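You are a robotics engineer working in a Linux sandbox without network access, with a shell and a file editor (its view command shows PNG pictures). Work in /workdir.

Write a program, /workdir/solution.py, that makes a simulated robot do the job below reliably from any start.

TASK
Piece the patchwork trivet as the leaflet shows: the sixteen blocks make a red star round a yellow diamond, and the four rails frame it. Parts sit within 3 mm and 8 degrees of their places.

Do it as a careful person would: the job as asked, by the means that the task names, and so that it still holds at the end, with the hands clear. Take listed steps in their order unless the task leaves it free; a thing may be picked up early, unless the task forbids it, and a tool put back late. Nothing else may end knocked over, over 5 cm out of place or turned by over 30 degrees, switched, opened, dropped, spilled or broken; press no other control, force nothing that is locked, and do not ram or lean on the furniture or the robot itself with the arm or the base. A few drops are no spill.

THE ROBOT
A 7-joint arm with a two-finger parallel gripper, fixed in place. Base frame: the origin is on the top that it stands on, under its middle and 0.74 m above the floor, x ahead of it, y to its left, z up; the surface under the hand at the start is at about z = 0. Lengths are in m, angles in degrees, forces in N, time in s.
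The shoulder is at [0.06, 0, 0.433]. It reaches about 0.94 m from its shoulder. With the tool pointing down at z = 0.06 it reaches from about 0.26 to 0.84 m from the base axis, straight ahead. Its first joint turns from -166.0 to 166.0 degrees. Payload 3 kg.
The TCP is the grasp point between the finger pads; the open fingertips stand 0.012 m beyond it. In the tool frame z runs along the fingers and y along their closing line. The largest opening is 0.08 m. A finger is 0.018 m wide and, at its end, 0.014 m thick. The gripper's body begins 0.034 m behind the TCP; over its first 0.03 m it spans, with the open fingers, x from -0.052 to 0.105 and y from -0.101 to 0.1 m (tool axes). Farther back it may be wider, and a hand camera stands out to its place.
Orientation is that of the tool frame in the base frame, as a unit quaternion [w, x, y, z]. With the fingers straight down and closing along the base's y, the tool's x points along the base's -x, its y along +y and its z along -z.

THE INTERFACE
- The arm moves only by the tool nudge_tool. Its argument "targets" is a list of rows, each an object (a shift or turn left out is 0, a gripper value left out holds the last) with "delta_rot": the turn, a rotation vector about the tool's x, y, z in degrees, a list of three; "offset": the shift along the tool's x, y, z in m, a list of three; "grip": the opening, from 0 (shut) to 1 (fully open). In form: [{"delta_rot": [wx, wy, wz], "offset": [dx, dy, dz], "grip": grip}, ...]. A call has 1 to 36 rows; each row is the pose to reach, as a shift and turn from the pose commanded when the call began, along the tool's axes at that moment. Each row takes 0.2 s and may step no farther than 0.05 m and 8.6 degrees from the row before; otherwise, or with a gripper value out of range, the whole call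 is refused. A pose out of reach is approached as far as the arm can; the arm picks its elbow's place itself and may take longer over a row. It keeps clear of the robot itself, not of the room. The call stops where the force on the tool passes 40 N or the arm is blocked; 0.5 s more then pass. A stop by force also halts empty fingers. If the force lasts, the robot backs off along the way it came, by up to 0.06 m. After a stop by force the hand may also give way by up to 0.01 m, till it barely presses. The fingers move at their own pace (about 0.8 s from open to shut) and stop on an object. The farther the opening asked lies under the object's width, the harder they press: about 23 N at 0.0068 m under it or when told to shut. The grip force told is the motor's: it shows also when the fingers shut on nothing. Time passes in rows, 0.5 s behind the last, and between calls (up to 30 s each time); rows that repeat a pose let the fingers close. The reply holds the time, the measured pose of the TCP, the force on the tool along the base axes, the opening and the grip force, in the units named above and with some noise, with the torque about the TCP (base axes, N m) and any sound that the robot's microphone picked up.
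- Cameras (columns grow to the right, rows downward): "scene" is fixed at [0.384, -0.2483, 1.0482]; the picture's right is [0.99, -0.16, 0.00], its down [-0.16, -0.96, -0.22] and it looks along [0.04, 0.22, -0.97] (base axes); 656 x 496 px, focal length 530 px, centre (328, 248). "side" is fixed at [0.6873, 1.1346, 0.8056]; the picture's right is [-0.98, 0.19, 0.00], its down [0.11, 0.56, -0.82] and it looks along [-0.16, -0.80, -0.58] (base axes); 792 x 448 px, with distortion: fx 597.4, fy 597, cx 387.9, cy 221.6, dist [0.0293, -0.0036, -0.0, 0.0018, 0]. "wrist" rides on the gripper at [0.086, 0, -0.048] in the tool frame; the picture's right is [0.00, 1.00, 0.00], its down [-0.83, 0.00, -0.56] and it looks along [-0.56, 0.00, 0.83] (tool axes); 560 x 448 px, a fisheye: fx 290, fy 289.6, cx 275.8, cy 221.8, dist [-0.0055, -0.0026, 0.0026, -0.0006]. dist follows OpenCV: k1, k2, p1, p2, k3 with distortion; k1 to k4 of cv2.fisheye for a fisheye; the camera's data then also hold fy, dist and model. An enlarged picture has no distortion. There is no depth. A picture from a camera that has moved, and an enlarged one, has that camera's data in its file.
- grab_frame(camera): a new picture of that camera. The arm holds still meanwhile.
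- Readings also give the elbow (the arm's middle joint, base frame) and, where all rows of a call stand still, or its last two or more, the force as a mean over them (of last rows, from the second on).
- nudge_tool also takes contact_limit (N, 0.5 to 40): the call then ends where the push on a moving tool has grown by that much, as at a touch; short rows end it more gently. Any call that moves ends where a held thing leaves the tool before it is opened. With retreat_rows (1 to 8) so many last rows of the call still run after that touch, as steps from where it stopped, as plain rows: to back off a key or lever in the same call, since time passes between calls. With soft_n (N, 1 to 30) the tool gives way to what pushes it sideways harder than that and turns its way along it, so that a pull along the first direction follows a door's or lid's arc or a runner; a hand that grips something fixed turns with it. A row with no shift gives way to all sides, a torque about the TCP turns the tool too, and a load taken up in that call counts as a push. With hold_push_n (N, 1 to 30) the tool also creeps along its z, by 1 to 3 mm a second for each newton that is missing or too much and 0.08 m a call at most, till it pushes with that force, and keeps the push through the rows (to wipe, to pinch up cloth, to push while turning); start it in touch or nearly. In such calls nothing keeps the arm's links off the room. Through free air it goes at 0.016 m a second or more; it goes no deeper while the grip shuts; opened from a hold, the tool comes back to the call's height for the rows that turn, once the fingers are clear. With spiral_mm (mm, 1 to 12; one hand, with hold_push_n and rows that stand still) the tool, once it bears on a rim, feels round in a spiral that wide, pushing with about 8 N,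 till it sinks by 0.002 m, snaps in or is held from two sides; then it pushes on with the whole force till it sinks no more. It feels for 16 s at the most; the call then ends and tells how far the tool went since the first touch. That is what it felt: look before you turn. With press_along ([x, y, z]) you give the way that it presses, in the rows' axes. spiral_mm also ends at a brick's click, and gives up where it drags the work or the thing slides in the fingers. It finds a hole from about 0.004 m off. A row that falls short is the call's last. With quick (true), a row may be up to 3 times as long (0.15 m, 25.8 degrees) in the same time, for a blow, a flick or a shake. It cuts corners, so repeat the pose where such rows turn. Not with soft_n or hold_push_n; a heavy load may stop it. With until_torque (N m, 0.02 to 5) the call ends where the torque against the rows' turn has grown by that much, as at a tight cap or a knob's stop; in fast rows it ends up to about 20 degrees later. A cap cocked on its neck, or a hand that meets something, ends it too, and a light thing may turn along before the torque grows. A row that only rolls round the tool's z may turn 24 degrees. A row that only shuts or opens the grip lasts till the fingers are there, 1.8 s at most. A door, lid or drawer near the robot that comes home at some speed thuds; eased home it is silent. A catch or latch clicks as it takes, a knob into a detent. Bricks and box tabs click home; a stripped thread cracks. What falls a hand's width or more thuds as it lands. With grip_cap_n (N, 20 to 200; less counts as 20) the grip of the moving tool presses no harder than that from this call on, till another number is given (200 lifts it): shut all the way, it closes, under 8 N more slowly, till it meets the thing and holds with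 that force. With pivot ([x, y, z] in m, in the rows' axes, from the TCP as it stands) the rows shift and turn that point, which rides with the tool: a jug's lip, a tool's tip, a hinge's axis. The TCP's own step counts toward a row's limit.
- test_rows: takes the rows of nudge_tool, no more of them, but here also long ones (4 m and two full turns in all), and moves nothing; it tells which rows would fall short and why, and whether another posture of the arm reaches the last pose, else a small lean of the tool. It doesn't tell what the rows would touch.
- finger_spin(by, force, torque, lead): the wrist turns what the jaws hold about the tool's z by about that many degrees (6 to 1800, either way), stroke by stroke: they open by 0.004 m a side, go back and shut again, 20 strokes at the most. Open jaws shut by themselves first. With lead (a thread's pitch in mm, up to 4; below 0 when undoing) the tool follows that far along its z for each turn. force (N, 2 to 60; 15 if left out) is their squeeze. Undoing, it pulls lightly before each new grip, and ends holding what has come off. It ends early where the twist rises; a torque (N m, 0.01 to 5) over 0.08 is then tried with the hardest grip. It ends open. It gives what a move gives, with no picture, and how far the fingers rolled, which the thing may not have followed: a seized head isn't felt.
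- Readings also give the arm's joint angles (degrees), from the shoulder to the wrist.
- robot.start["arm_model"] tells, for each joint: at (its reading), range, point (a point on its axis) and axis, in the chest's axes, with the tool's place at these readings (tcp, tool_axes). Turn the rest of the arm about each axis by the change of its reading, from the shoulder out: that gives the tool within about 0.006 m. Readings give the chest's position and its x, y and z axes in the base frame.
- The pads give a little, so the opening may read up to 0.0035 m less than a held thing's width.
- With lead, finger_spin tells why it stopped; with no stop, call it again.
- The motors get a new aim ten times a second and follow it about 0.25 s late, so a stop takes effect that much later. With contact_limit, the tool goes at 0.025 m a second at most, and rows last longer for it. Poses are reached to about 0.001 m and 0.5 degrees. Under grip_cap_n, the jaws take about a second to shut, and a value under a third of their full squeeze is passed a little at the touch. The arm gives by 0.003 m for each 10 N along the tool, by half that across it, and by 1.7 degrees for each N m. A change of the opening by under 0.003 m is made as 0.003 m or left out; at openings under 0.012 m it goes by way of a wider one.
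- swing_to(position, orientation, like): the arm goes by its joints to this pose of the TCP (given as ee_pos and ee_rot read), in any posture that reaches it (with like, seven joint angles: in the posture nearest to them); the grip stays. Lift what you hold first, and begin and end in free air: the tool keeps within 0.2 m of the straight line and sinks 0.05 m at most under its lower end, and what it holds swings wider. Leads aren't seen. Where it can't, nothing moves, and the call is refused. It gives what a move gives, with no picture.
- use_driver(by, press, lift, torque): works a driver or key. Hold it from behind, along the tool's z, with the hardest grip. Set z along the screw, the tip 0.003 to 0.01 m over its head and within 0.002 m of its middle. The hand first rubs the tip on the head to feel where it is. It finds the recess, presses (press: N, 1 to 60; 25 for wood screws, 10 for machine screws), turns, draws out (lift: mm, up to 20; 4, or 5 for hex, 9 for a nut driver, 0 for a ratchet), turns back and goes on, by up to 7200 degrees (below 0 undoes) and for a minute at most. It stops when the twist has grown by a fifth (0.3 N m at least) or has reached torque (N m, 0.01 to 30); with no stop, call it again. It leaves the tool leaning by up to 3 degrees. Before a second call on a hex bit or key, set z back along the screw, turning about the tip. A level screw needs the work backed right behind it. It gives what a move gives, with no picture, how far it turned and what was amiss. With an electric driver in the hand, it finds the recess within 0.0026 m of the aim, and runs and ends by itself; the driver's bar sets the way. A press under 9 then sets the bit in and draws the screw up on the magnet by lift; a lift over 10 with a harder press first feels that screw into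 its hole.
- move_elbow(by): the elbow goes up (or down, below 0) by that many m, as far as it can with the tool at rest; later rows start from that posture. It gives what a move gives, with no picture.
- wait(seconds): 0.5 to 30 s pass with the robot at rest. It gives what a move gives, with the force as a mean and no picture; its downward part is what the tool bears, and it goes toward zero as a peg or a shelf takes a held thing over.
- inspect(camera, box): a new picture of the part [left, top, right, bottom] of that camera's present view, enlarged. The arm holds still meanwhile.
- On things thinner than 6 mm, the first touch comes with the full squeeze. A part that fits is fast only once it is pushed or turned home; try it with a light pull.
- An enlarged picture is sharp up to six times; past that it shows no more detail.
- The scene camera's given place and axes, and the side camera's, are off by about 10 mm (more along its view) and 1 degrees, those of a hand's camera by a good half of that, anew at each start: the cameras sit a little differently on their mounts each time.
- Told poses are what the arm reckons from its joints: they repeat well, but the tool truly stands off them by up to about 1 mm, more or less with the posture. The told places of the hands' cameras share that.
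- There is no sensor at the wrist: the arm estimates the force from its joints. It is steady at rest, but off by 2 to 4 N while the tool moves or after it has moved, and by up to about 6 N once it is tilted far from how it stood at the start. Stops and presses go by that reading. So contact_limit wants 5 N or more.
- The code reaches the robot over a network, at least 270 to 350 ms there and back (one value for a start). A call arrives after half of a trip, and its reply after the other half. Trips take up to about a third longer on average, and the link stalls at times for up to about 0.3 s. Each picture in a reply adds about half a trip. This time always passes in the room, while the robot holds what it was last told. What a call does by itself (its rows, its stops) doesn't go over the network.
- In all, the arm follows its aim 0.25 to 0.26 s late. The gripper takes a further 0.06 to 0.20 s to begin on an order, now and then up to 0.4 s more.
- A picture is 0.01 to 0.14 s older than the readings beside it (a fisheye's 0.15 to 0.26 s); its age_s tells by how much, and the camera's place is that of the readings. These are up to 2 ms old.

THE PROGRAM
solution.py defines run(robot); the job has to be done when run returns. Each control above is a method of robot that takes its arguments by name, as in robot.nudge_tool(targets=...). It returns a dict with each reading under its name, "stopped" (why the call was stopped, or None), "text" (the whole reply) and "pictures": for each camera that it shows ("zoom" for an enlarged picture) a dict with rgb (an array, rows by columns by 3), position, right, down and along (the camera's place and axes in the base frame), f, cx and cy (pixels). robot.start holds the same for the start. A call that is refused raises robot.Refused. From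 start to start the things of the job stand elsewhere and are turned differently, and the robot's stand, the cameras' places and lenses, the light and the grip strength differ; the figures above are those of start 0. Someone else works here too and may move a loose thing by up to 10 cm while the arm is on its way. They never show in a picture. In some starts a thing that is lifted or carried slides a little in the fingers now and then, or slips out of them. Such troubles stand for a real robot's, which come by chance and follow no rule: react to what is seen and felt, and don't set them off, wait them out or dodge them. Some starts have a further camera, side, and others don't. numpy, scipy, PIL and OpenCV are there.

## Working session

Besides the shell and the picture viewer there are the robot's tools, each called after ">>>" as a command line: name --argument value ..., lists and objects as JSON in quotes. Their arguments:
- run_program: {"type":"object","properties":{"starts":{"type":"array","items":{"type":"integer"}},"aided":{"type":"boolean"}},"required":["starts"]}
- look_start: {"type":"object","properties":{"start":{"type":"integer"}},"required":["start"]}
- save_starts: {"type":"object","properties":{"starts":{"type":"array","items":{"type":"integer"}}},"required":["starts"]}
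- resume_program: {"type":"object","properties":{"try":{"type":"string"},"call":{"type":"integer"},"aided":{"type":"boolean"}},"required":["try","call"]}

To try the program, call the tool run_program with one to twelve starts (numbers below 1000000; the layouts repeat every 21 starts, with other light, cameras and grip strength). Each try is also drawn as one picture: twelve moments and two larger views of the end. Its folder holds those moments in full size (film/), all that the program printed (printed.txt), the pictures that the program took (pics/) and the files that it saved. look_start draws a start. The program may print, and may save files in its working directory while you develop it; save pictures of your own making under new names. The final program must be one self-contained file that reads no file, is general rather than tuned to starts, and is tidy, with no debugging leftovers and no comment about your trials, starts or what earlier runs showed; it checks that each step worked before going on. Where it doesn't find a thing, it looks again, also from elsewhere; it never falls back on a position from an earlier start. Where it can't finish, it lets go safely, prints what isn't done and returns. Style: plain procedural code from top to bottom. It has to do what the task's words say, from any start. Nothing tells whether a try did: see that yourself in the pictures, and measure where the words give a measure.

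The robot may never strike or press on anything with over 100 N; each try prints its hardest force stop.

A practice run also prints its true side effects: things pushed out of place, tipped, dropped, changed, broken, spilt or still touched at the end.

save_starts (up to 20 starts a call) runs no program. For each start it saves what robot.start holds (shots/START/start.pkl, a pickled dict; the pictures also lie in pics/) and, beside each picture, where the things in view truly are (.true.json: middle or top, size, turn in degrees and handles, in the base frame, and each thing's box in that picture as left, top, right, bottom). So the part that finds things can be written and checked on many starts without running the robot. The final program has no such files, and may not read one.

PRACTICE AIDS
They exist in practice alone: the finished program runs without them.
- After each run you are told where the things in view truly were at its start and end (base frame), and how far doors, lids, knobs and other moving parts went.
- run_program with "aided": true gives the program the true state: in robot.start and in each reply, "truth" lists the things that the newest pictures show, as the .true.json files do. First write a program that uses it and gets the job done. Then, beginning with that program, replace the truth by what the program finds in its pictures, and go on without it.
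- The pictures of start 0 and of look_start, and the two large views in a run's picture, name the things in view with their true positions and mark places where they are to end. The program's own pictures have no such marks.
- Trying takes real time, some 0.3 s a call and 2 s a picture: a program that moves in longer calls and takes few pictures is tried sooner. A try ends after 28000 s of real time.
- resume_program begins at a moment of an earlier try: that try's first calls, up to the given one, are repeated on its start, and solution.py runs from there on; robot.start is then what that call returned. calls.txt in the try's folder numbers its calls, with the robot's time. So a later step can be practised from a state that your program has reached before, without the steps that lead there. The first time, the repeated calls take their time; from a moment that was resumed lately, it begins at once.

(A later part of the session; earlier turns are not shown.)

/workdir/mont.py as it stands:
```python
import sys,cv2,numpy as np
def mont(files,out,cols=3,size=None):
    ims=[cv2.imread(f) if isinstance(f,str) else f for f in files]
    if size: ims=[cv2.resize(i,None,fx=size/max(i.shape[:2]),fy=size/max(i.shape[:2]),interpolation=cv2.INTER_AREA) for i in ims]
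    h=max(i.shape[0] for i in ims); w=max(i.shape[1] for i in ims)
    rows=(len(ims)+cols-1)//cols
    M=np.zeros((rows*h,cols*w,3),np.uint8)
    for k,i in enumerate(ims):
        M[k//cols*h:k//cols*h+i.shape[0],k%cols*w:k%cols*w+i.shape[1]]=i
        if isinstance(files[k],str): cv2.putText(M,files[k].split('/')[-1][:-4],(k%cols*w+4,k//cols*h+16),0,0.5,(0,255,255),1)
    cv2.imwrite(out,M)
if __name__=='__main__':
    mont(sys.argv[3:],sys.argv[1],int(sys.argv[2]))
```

View /workdir/tmp/a.png

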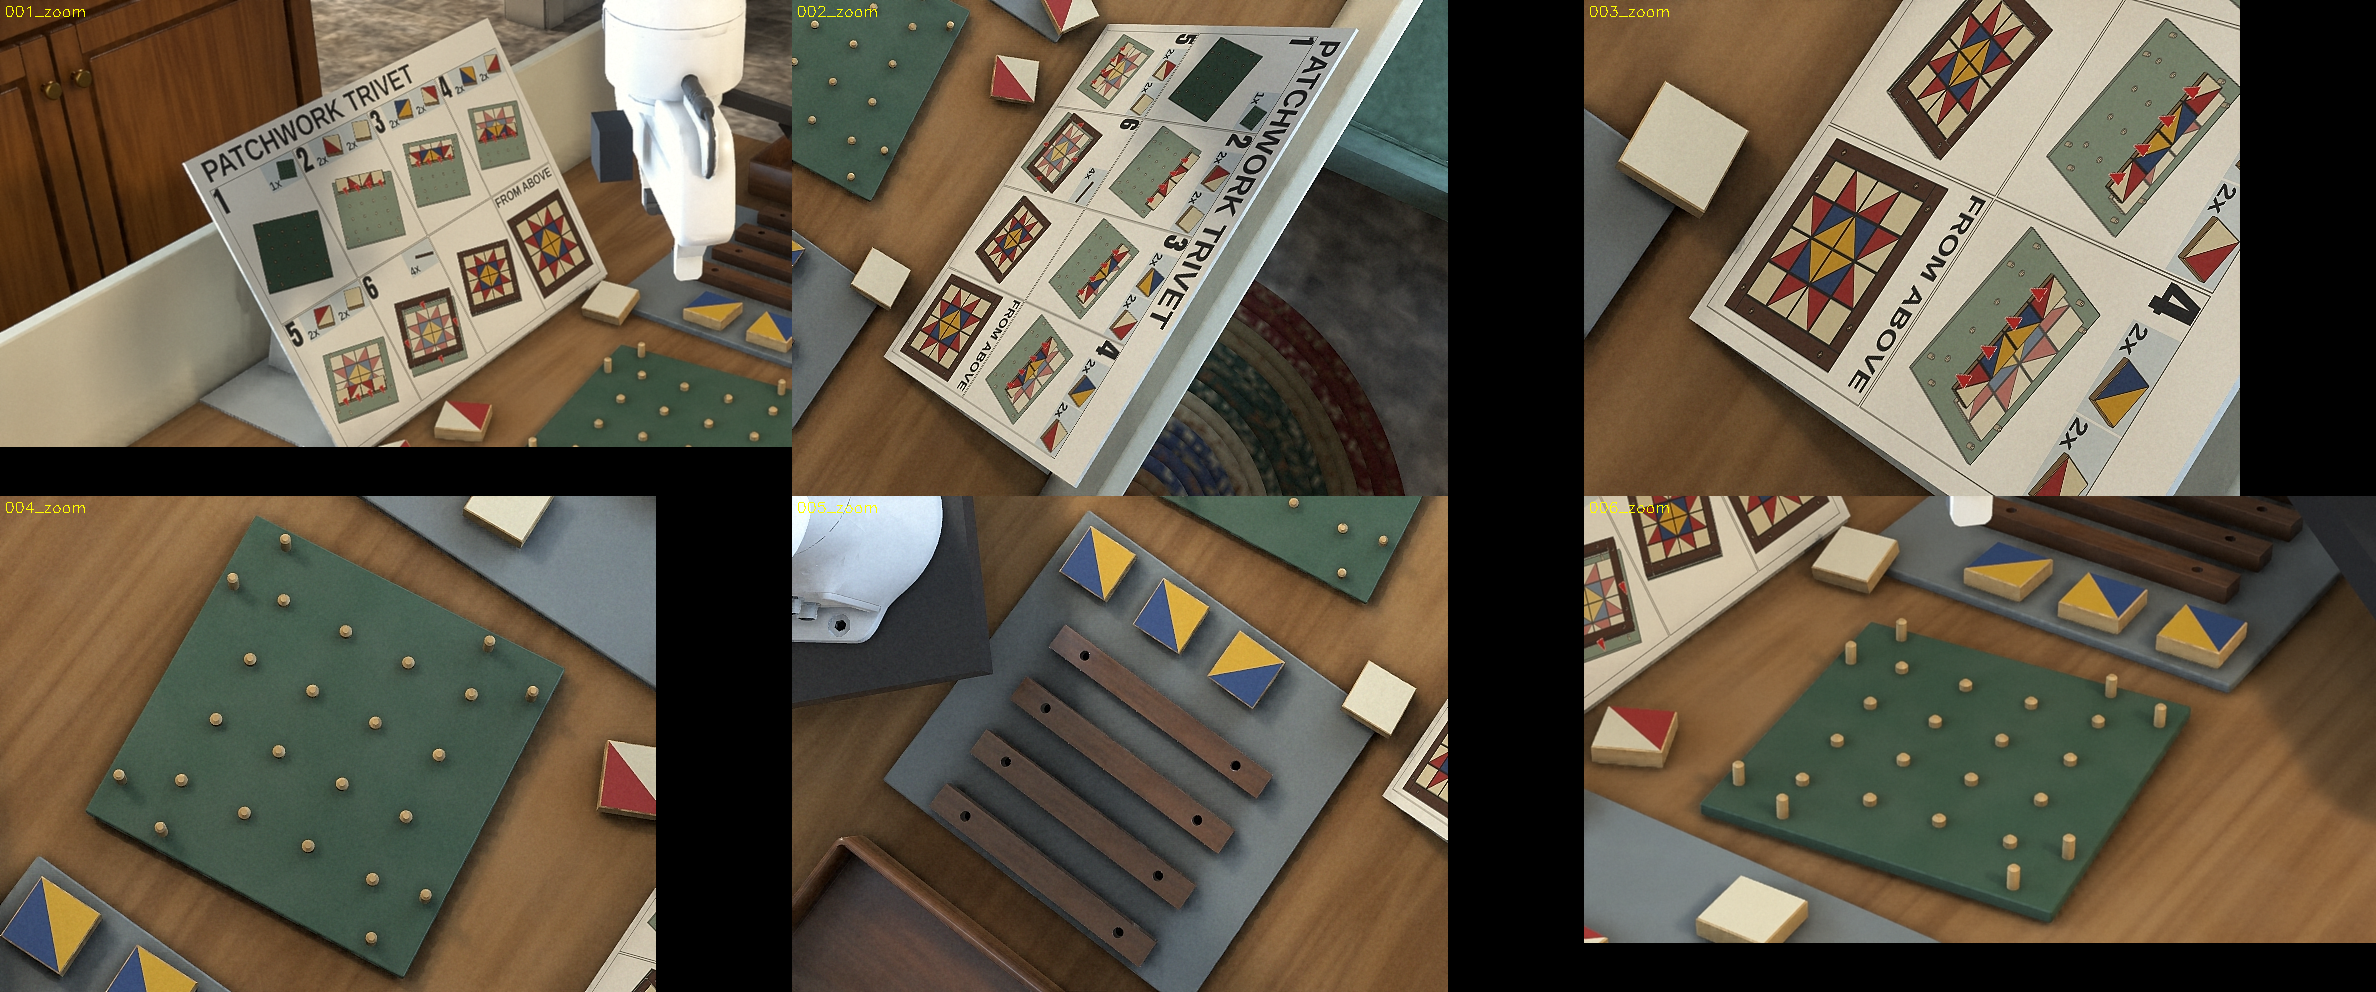

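```bash
cd /workdir; cat > solution.py <<'EOF'
import numpy as np, pickle
def run(robot):
    for b in ([255,0,405,110],[390,10,550,130],[255,50,400,170],[385,85,520,190],[420,110,500,185],[310,75,385,150]):
        r = robot.inspect(camera='scene', box=b)
    r = robot.nudge_tool(targets=[{"offset":[0,0,-0.02]}])
    print(r['text']); print(r['pictures'].keys(), r.keys())
    r = robot.test_rows(targets=[{"offset":[0.3,0.2,0.2]},{"offset":[-0.6,0.2,0.2]}])
    print(r)
    r = robot.grab_frame(camera='wrist')
    print(r['text']); print(r['pictures'].keys(), r.keys())
    r = robot.wait(seconds=0.5)
    print(r)
    import os,sys; print(os.getcwd(), sys.path, dir(robot))
EOF
```

```text
(no output)
```

>>> run_program --starts '[16]'

```text
start 16: the program ran to its end; ended at 7 s after 10 calls; force stops 0; side effects: none; picture: runs/004_start16/film.png
truly, at the start (base frame, m): trivet backboard middle [0.454, 0.035, 0.013], turned -43.0 degrees; cream quilt block middle [0.776, 0.285, 0.015], turned 134.0 degrees; red and cream quilt block middle [0.42, 0.423, 0.007], turned -129.0 degrees; red and cream quilt block middle [0.723, 0.338, 0.015], turned 135.0 degrees; cream quilt block middle [0.53, 0.181, 0.007], turned 36.0 degrees; red and cream quilt block middle [0.769, 0.171, 0.015], turned -44.0 degrees; blue and yellow quilt block middle [0.319, -0.067, 0.015], turned -42.0 degrees; blue and yellow quilt block middle [0.812, 0.226, 0.015], turned -158.0 degrees; red and cream quilt block middle [0.663, 0.278, 0.015], turned 46.0 degrees; red and cream quilt block middle [0.716, 0.225, 0.015], turned 42.0 degrees; blue and yellow quilt block middle [0.372, -0.12, 0.015], turned 45.0 degrees; blue and yellow quilt block middle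 [0.266, -0.014, 0.015], turned -42.0 degrees; red and cream quilt block middle [0.651, 0.074, 0.012], turned 165.0 degrees; cream quilt block middle [0.43, -0.195, 0.015], turned 141.0 degrees; red and cream quilt block middle [0.716, 0.117, 0.015], turned 166.0 degrees; red and cream quilt block middle [0.638, 0.453, 0.007], turned -59.0 degrees
truly, at the end (base frame, m): trivet backboard middle [0.454, 0.035, 0.013], turned -43.0 degrees; cream quilt block middle [0.776, 0.285, 0.015], turned 134.0 degrees; red and cream quilt block middle [0.42, 0.423, 0.007], turned -129.0 degrees; red and cream quilt block middle [0.723, 0.338, 0.015], turned 135.0 degrees; cream quilt block middle [0.53, 0.181, 0.007], turned 36.0 degrees; red and cream quilt block middle [0.769, 0.171, 0.015], turned -44.0 degrees; blue and yellow quilt block middle [0.319, -0.067, 0.015], turned -42.0 degrees; blue and yellow quilt block middle [0.812, 0.226, 0.015], turned -158.0 degrees; red and cream quilt block middle [0.663, 0.278, 0.015], turned 46.0 degrees; red and cream quilt block middle [0.716, 0.225, 0.015], turned 42.0 degrees; blue and yellow quilt block middle [0.372, -0.12, 0.015], turned 45.0 degrees; blue and yellow quilt block middle [0.266, -0.014, 0.015], turned -42.0 degrees; red and cream quilt block middle [0.651, 0.074, 0.012], turned 165.0 degrees; cream quilt block middle [0.43, -0.195, 0.015], turned 141.0 degrees; red and cream quilt block middle [0.716, 0.117, 0.015], turned 166.0 degrees; red and cream quilt block middle [0.638, 0.453, 0.007], turned -59.0 degrees
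es: [[1.0, 0.0, 0.0], [0.0, 1.0, 0.0], [0.0, 0.0, 1.0]]
dict_keys([]) dict_keys(['stopped', 'text', 'clock', 'ee_pos', 'ee_rot', 'ft_force', 'moment', 'grip_width', 'grasp_force', 'joint angles', 'elbow', "joints allow a turn about the tool's z of", 'chest position', 'chest axes', 'pictures'])
{'stopped': None, 'text': 'would fall short: row 1, 2 (row 1: joint 2, 4 at its end (1 is at the shoulder); short by 0.252 m and 0.0 degrees; no clear posture reaches the last pose from here)', 'would fall short': 'row 1, 2 (row 1: joint 2, 4 at its end (1 is at the shoulder); short by 0.252 m and 0.0 degrees; no clear posture reaches the last pose from here)', 'pictures': {}}
taken
dict_keys(['wrist']) dict_keys(['stopped', 'text', 'taken', 'pictures'])
{'stopped': None, 'text': 'clock: 6.4\nee_pos: [0.3695, -0.248, 0.33]\nee_rot: [0.0, 0.0, 1.0, 0.0]\nft_force: [0.1, -0.5, 1.3]\nmean force: [0.09, -0.59, 1.37]\nmoment: [-0.04, -0.06, -0.22]\ngrip_width: 0.08\ngrasp_force: 0.0\njoint angles: [-38.4, -17.3, -0.3, 153.9, -0.1, 43.4, -38.6]\nelbow: [0.0481, 0.0091, 0.7588]\nchest position: [0.0, -0.0001, 0.4329]\nchest axes: [[1.0, 0.0, 0.0], [0.0, 1.0, 0.0], [0.0, 0.0, 1.0]]', 'clock': 6.4, 'ee_pos': [0.3695, -0.248, 0.33], 'ee_rot': [0.0, 0.0, 1.0, 0.0], 'ft_force': [0.1, -0.5, 1.3], 'mean force': [0.09, -0.59, 1.37], 'moment': [-0.04, -0.06, -0.22], 'grip_width': 0.08, 'grasp_force': 0.0, 'joint angles': [-38.4, -17.3, -0.3, 153.9, -0.1, 43.4, -38.6], 'elbow': [0.0481, 0.0091, 0.7588], 'chest position': [0.0, -0.0001, 0.4329], 'chest axes': [[1.0, 0.0, 0.0], [0.0, 1.0, 0.0], [0.0, 0.0, 1.0]], 'pictures': {}}
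```

```bash
cd /workdir; head -16 runs/004_start16/printed.txt; python mont.py tmp/a.png 3 runs/004_start16/pics/00[1-6]_zoom.png
```

```text
clock: 4.1
ee_pos: [0.3693, -0.2479, 0.3301]
ee_rot: [0.0, 0.0, 1.0, 0.0]
ft_force: [0.1, -0.6, 1.3]
moment: [-0.03, -0.06, -0.23]
grip_width: 0.08
grasp_force: 0.1
joint angles: [-38.4, -17.4, -0.3, 154.0, -0.1, 43.4, -38.6]
elbow: [0.0469, 0.0088, 0.7589]
joints allow a turn about the tool's z of: [200.0, -210.0]
chest position: [0.0, -0.0001, 0.4329]
chest axes: [[1.0, 0.0, 0.0], [0.0, 1.0, 0.0], [0.0, 0.0, 1.0]]
dict_keys([]) dict_keys(['stopped', 'text', 'clock', 'ee_pos', 'ee_rot', 'ft_force', 'moment', 'grip_width', 'grasp_force', 'joint angles', 'elbow', "joints allow a turn about the tool's z of", 'chest position', 'chest axes', 'pictures'])
{'stopped': None, 'text': 'would fall short: row 1, 2 (row 1: joint 2, 4 at its end (1 is at the shoulder); short by 0.252 m and 0.0 degrees; no clear posture reaches the last pose from here)', 'would fall short': 'row 1, 2 (row 1: joint 2, 4 at its end (1 is at the shoulder); short by 0.252 m and 0.0 degrees; no clear posture reaches the last pose from here)', 'pictures': {}}
taken
dict_keys(['wrist']) dict_keys(['stopped', 'text', 'taken', 'pictures'])
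```

View /workdir/tmp/a.png

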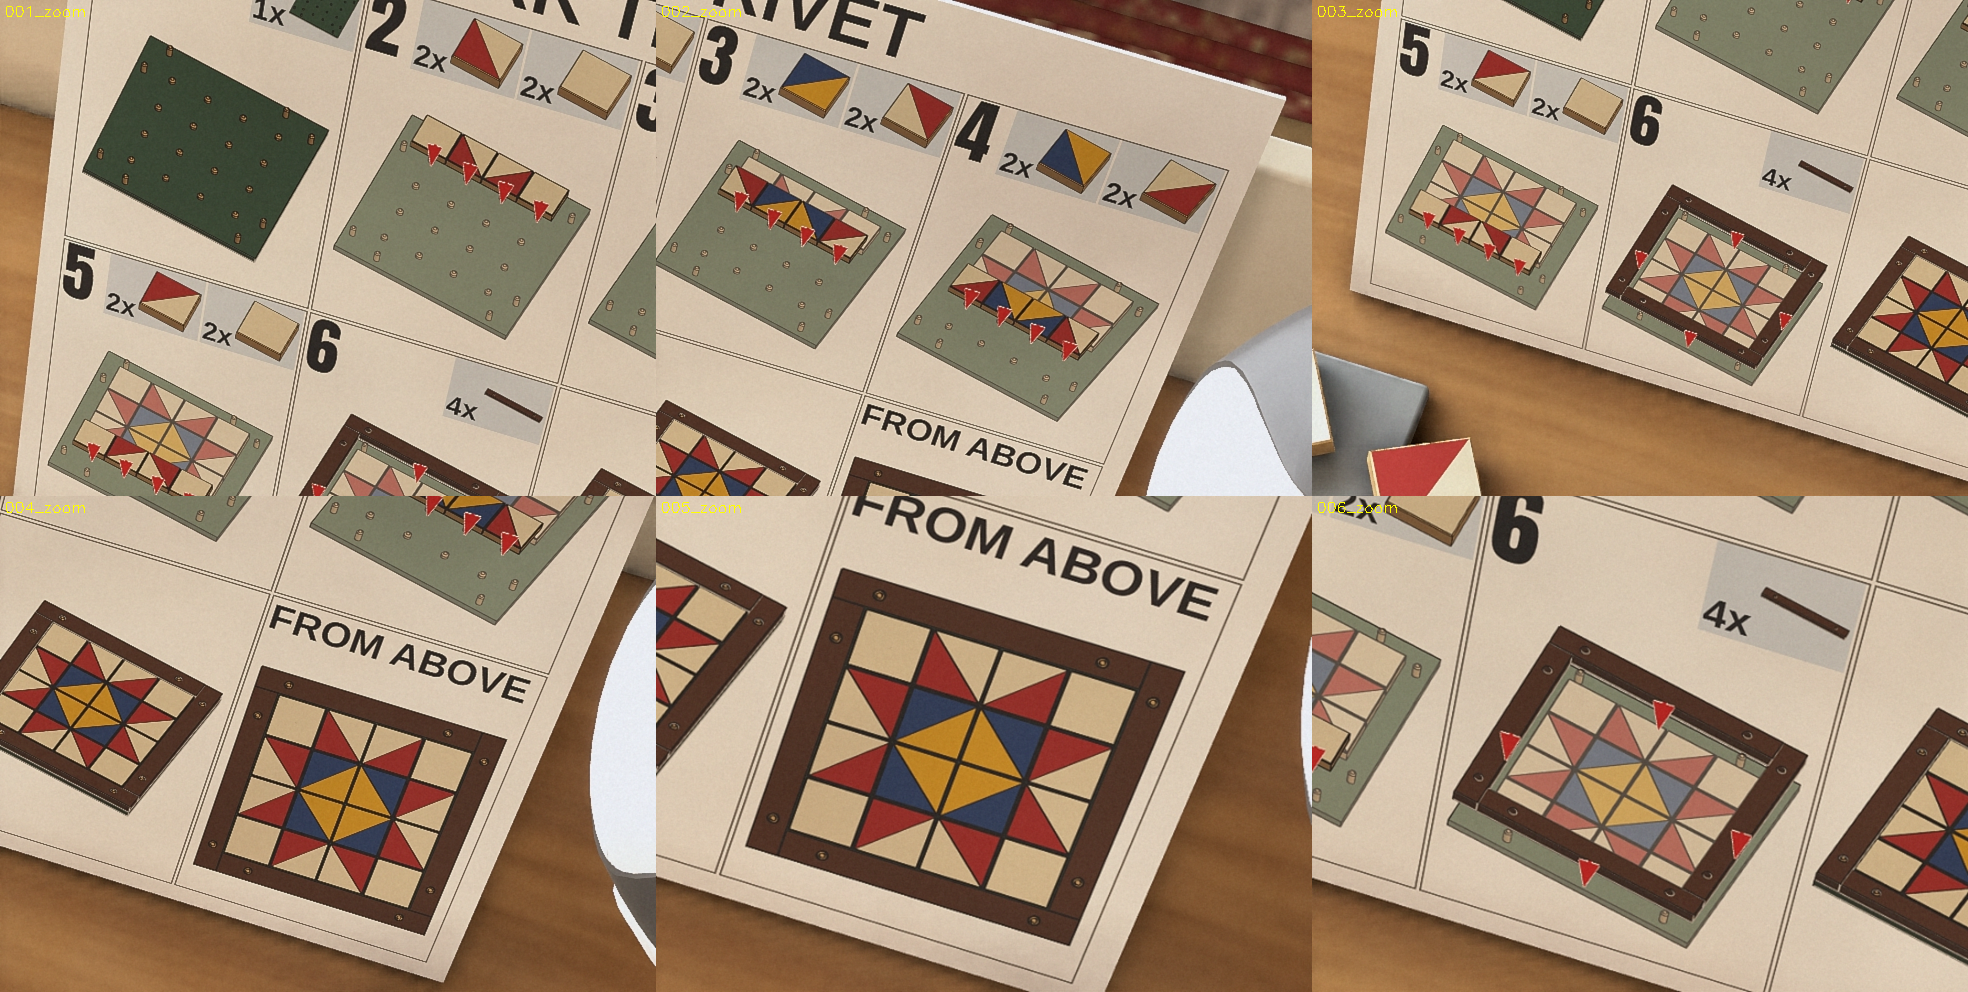

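```bash
cd /workdir; mkdir -p dev; cat > dev/base.py <<'EOF'
import numpy as np, cv2, pickle, time
from scipy.spatial.transform import Rotation as Rot
np.set_printoptions(precision=4, suppress=True, linewidth=160)
S = {}
def note(r):
    if 'ee_pos' in r:
        q = r['ee_rot']
        S['p'] = np.array(r['ee_pos'], float)
        S['R'] = Rot.from_quat([q[1], q[2], q[3], q[0]]).as_matrix()
        S['r'] = r
    return r
def down(yaw, tilt=0.0):
    """camera side (tool x) points along yaw; tilt about tool y"""
    a = np.radians(yaw)
    x = np.array([np.cos(a), np.sin(a), 0]); z = np.array([0, 0, -1.0])
    return np.column_stack([x, np.cross(z, x), z]) @ Rot.from_rotvec([0, np.radians(tilt), 0]).as_matrix()
def go(robot, p, R=None, grip=None, step=0.04, hold=1, **kw):
    p0, R0 = S['p'], S['R']
    R = R0 if R is None else R
    d = R0.T @ (np.array(p) - p0); w = np.degrees(Rot.from_matrix(R0.T @ R).as_rotvec())
    n = int(max(1, np.ceil(np.linalg.norm(d) / step), np.ceil(np.linalg.norm(w) / 8)))
    rows = [{'offset': list(d * k / n), 'delta_rot': list(w * k / n)} for k in range(1, n + 1)]
    rows += [dict(rows[-1]) for _ in range(hold)]
    if grip is not None: rows[0]['grip'] = grip
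    return note(robot.nudge_tool(targets=rows, **kw))
LOG = []
def shot(robot, cam='wrist', box=None, tag=''):
    r = robot.grab_frame(camera=cam) if box is None else robot.inspect(camera=cam, box=[int(b) for b in box])
    pic = r['pictures'][cam if box is None else 'zoom']
    LOG.append(dict(pic=pic, p=S['p'], R=S['R'], tag=tag, cam=cam, box=box, r={k: v for k, v in S['r'].items() if k != 'pictures'}))
    return pic
def dump():
    pickle.dump(LOG, open('log.pkl', 'wb'))
def rep(tag=''):
    r = S['r']
    print(tag, r['clock'], r['stopped'], r['ee_pos'], r['ee_rot'], 'F', r['ft_force'], 'w', r['grip_width'], r['grasp_force'], 'q', r['joint angles'], r.get('sound', ''))
def project(pic, P):
    P = np.atleast_2d(P) - pic['position']
    c = P @ np.array([pic['right'], pic['down'], pic['along']]).T
    if pic.get('model') == 'fisheye':
        r = np.hypot(c[:, 0], c[:, 1]) + 1e-12; t = np.arctan2(r, c[:, 2]); k = pic['dist']
        s = t * (1 + k[0] * t**2 + k[1] * t**4 + k[2] * t**6 + k[3] * t**8) / r
    else: s = 1 / c[:, 2]
    return np.column_stack([pic['f'] * c[:, 0] * s + pic['cx'], pic.get('fy', pic['f']) * c[:, 1] * s + pic['cy']])
CAM = np.array([0.086, 0, -0.048]); ALONG = np.array([-0.5611, 0, 0.8278])
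def aim(robot, target, yaw, tilt, dist):
    R = down(yaw, tilt)
    p = np.array(target) - R @ (CAM + ALONG * dist)
    go(robot, p, R); rep('aim %s' % p)
EOF
cat > dev/e1.py <<'EOF'
def run(robot):
    note(robot.start)
    b = np.array([0.421, 0.043, 0.012])
    for yaw, tilt, dist in [(180, 0, 0.30), (180, 34, 0.30), (135, 15, 0.28), (90, 0, 0.28), (135, 0, 0.22), (225, 0, 0.28), (270, 20, 0.28), (232, 0, 0.17)]:
        aim(robot, b, yaw, tilt, dist)
        shot(robot)
        shot(robot, box=[276-140, 222-112, 276+140, 222+112])
    shot(robot, box=[236, 190, 316, 254])
    shot(robot, 'side', box=[300, 100, 500, 280])
    shot(robot, 'wrist', box=[60, 270, 200, 400])
    shot(robot, 'side', box=[480, 100, 750, 260])
    dump()
EOF
cat dev/base.py dev/e1.py > solution.py
```

```text
(no output)
```

>>> run_program --starts '[0]'

```text
start 0: the program ran to its end; ended at 31 s after 28 calls; force stops 0; side effects: none; picture: runs/005_start0/film.png
truly, at the start (base frame, m): trivet backboard middle [0.421, 0.043, 0.013], turned 52.0 degrees; cream quilt block middle [0.741, 0.249, 0.015], turned 134.0 degrees; red and cream quilt block middle [0.431, 0.301, 0.007], turned -129.0 degrees; red and cream quilt block middle [0.688, 0.302, 0.015], turned 135.0 degrees; cream quilt block middle [0.567, 0.182, 0.015], turned -132.0 degrees; red and cream quilt block middle [0.734, 0.136, 0.015], turned -44.0 degrees; blue and yellow quilt block middle [0.283, -0.102, 0.015], turned -42.0 degrees; blue and yellow quilt block middle [0.794, 0.196, 0.015], turned 133.0 degrees; red and cream quilt block middle [0.628, 0.242, 0.015], turned 46.0 degrees; red and cream quilt block middle [0.681, 0.189, 0.015], turned 42.0 degrees; blue and yellow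 quilt block middle [0.336, -0.155, 0.015], turned 45.0 degrees; blue and yellow quilt block middle [0.23, -0.049, 0.015], turned -43.0 degrees; red and cream quilt block middle [0.684, 0.048, 0.015], turned -76.0 degrees; cream quilt block middle [0.437, -0.196, 0.013], turned -41.0 degrees; red and cream quilt block middle [0.612, -0.018, 0.007], turned -19.0 degrees; red and cream quilt block middle [0.487, 0.389, 0.007], turned 9.0 degrees
truly, at the end (base frame, m): trivet backboard middle [0.421, 0.043, 0.013], turned 52.0 degrees; cream quilt block middle [0.741, 0.249, 0.015], turned 134.0 degrees; red and cream quilt block middle [0.431, 0.301, 0.007], turned -129.0 degrees; red and cream quilt block middle [0.688, 0.302, 0.015], turned 135.0 degrees; cream quilt block middle [0.567, 0.182, 0.015], turned -132.0 degrees; red and cream quilt block middle [0.734, 0.136, 0.015], turned -44.0 degrees; blue and yellow quilt block middle [0.283, -0.102, 0.015], turned -42.0 degrees; blue and yellow quilt block middle [0.794, 0.196, 0.015], turned 133.0 degrees; red and cream quilt block middle [0.628, 0.242, 0.015], turned 46.0 degrees; red and cream quilt block middle [0.681, 0.189, 0.015], turned 42.0 degrees; blue and yellow quilt block middle [0.336, -0.155, 0.015], turned 45.0 degrees; blue and yellow quilt block middle [0.23, -0.049, 0.015], turned -43.0 degrees; red and cream quilt block middle [0.684, 0.048, 0.015], turned -76.0 degrees; cream quilt block middle [0.437, -0.196, 0.013], turned -41.0 degrees; red and cream quilt block middle [0.612, -0.018, 0.007], turned -19.0 degrees; red and cream quilt block middle [0.487, 0.389, 0.007], turned 9.0 degrees
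aim [0.3387 0.043  0.2123] 3.3 None [0.3384, 0.0435, 0.2116] [0.0, -0.001, 1.0, 0.0] F [-0.2, -0.9, 1.0] w 0.0799 0.1 q [54.8, -23.3, -62.4, 173.7, -51.0, 26.8, 42.2] 
aim [0.4648 0.043  0.2241] 6.5 None [0.4647, 0.0423, 0.2247] [-0.292, 0.001, 0.956, 0.002] F [-0.2, -0.2, 0.0] w 0.0799 0.1 q [124.5, -31.2, -119.2, 129.2, -22.2, 72.4, 23.9] 
aim [0.4061 0.0579 0.2079] 10.0 None [0.4066, 0.0578, 0.2079] [-0.119, 0.38, 0.916, 0.049] F [0.3, -0.6, 1.5] w 0.0799 0.0 q [88.6, -7.1, -84.5, 158.8, 7.8, 31.8, 42.7] 
aim [0.421  0.1141 0.1958] 13.3 None [0.4207, 0.1142, 0.1953] [-0.002, 0.707, 0.708, -0.001] F [0.3, -1.0, 1.0] w 0.0799 0.0 q [97.9, 14.0, -72.2, 157.7, 37.6, 22.6, 80.7] 
aim [0.3945 0.0695 0.1461] 16.7 None [0.3942, 0.0692, 0.1466] [0.002, 0.384, 0.923, 0.001] F [-0.6, -0.1, 0.7] w 0.0799 0.1 q [60.5, 15.3, -35.8, 160.6, 53.1, 11.0, 18.3] 
aim [ 0.3707 -0.0073  0.1958] 21.2 None [0.3713, -0.0074, 0.1958] [-0.002, -0.386, 0.923, -0.001] F [-0.3, -1.2, 0.3] w 0.0799 0.1 q [52.1, -9.8, -62.9, 170.2, -32.1, 16.9, -24.9] 
aim [0.421 0.039 0.209] 24.8 None [0.4216, 0.0396, 0.2096] [-0.122, -0.696, 0.698, -0.12] F [-1.5, -1.3, -1.5] w 0.0799 0.0 q [61.7, -0.3, -52.0, 157.8, -39.1, 32.2, -45.1] 
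aim [0.4152 0.0356 0.1047] 28.1 None [0.4154, 0.035, 0.104] [0.0, -0.438, 0.899, -0.004] F [-0.5, -1.2, 0.4] w 0.0799 0.0 q [13.0, 22.0, -0.7, 158.3, 26.4, -0.4, -66.1]
```

```bash
cd /workdir; ls runs/005_start0/pics | head -60 | tr '\n' ' '; P=runs/005_start0/pics; python mont.py tmp/a.png 3 $P/001_wrist.png $P/004_zoom.png $P/015_wrist.png $P/016_zoom.png $P/017_zoom.png $P/018_zoom.png $P/019_zoom.png $P/020_zoom.png $P/013_wrist.png
```

```text
000_scene.json 000_scene.png 000_side.json 000_side.png 000_wrist.json 000_wrist.png 002_wrist.json 002_wrist.png 003_zoom.json 003_zoom.png 006_wrist.json 006_wrist.png 007_zoom.json 007_zoom.png 009_wrist.json 009_wrist.png 010_zoom.json 010_zoom.png 013_wrist.json 013_wrist.png 014_zoom.json 014_zoom.png 016_wrist.json 016_wrist.png 017_zoom.json 017_zoom.png 020_wrist.json 020_wrist.png 021_zoom.json 021_zoom.png 023_wrist.json 023_wrist.png 024_zoom.json 024_zoom.png 027_wrist.json 027_wrist.png 028_zoom.json 028_zoom.png 029_zoom.json 029_zoom.png 030_zoom.json 030_zoom.png 031_zoom.json 031_zoom.png 032_zoom.json 032_zoom.png [ WARN:0@0.007] global loadsave.cpp:275 findDecoder imread_('runs/005_start0/pics/001_wrist.png'): can't open/read file: check file path/integrity
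[ WARN:0@0.007] global loadsave.cpp:275 findDecoder imread_('runs/005_start0/pics/004_zoom.png'): can't open/read file: check file path/integrity
[ WARN:0@0.007] global loadsave.cpp:275 findDecoder imread_('runs/005_start0/pics/015_wrist.png'): can't open/read file: check file path/integrity
[ WARN:0@0.007] global loadsave.cpp:275 findDecoder imread_('runs/005_start0/pics/016_zoom.png'): can't open/read file: check file path/integrity
[ WARN:0@0.018] global loadsave.cpp:275 findDecoder imread_('runs/005_start0/pics/018_zoom.png'): can't open/read file: check file path/integrity
[ WARN:0@0.018] global loadsave.cpp:275 findDecoder imread_('runs/005_start0/pics/019_zoom.png'): can't open/read file: check file path/integrity
[ WARN:0@0.018] global loadsave.cpp:275 findDecoder imread_('runs/005_start0/pics/020_zoom.png'): can't open/read file: check file path/integrity
Traceback (most recent call last):
  File "/workdir/mont.py", line 13, in <module>
    mont(sys.argv[3:],sys.argv[1],int(sys.argv[2]))
    ~~~~^^^^^^^^^^^^^^^^^^^^^^^^^^^^^^^^^^^^^^^^^^^
  File "/workdir/mont.py", line 5, in mont
    h=max(i.shape[0] for i in ims); w=max(i.shape[1] for i in ims)
  File "/workdir/mont.py", line 5, in <genexpr>
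    h=max(i.shape[0] for i in ims); w=max(i.shape[1] for i in ims)
          ^^^^^^^
AttributeError: 'NoneType' object has no attribute 'shape'
```

View /workdir/tmp/a.png

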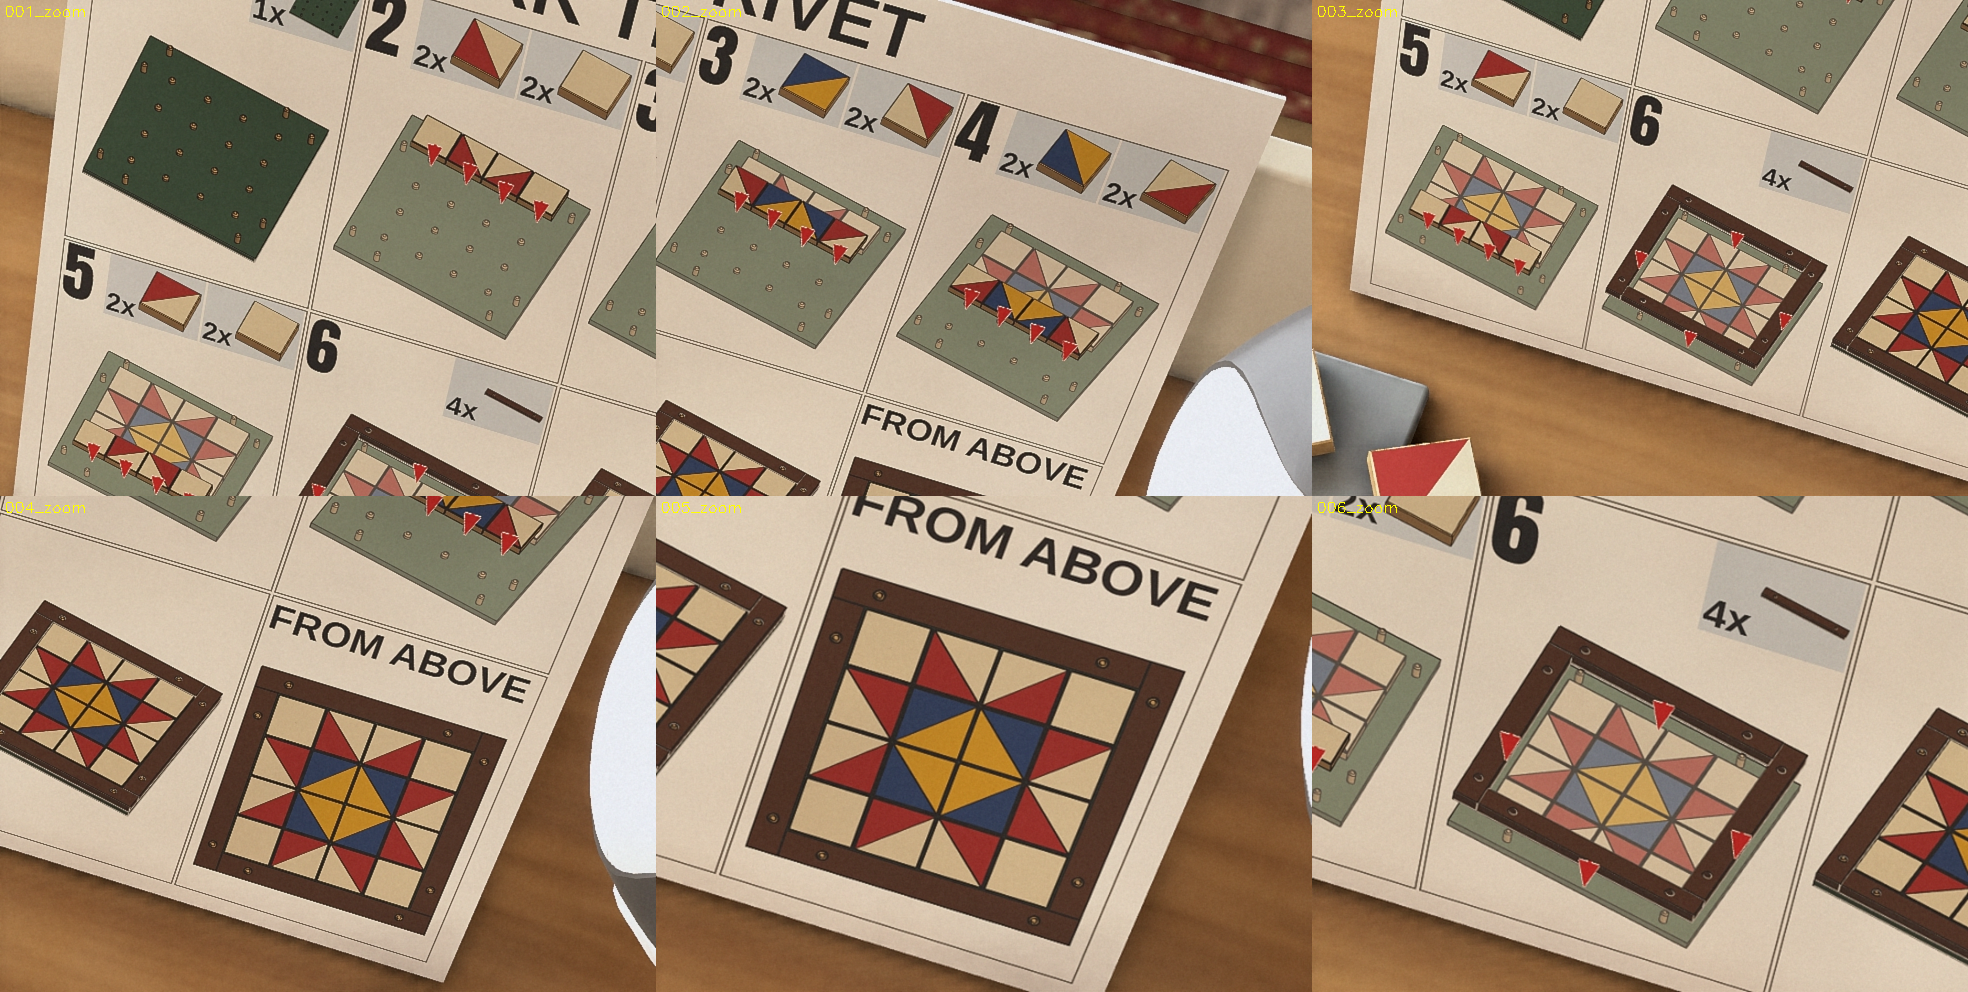

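```bash
cd /workdir; P=runs/005_start0/pics; python mont.py tmp/b.png 3 $P/002_wrist.png $P/007_zoom.png $P/027_wrist.png $P/028_zoom.png $P/029_zoom.png $P/030_zoom.png $P/031_zoom.png $P/032_zoom.png $P/023_wrist.png
```

```text
(no output)
```

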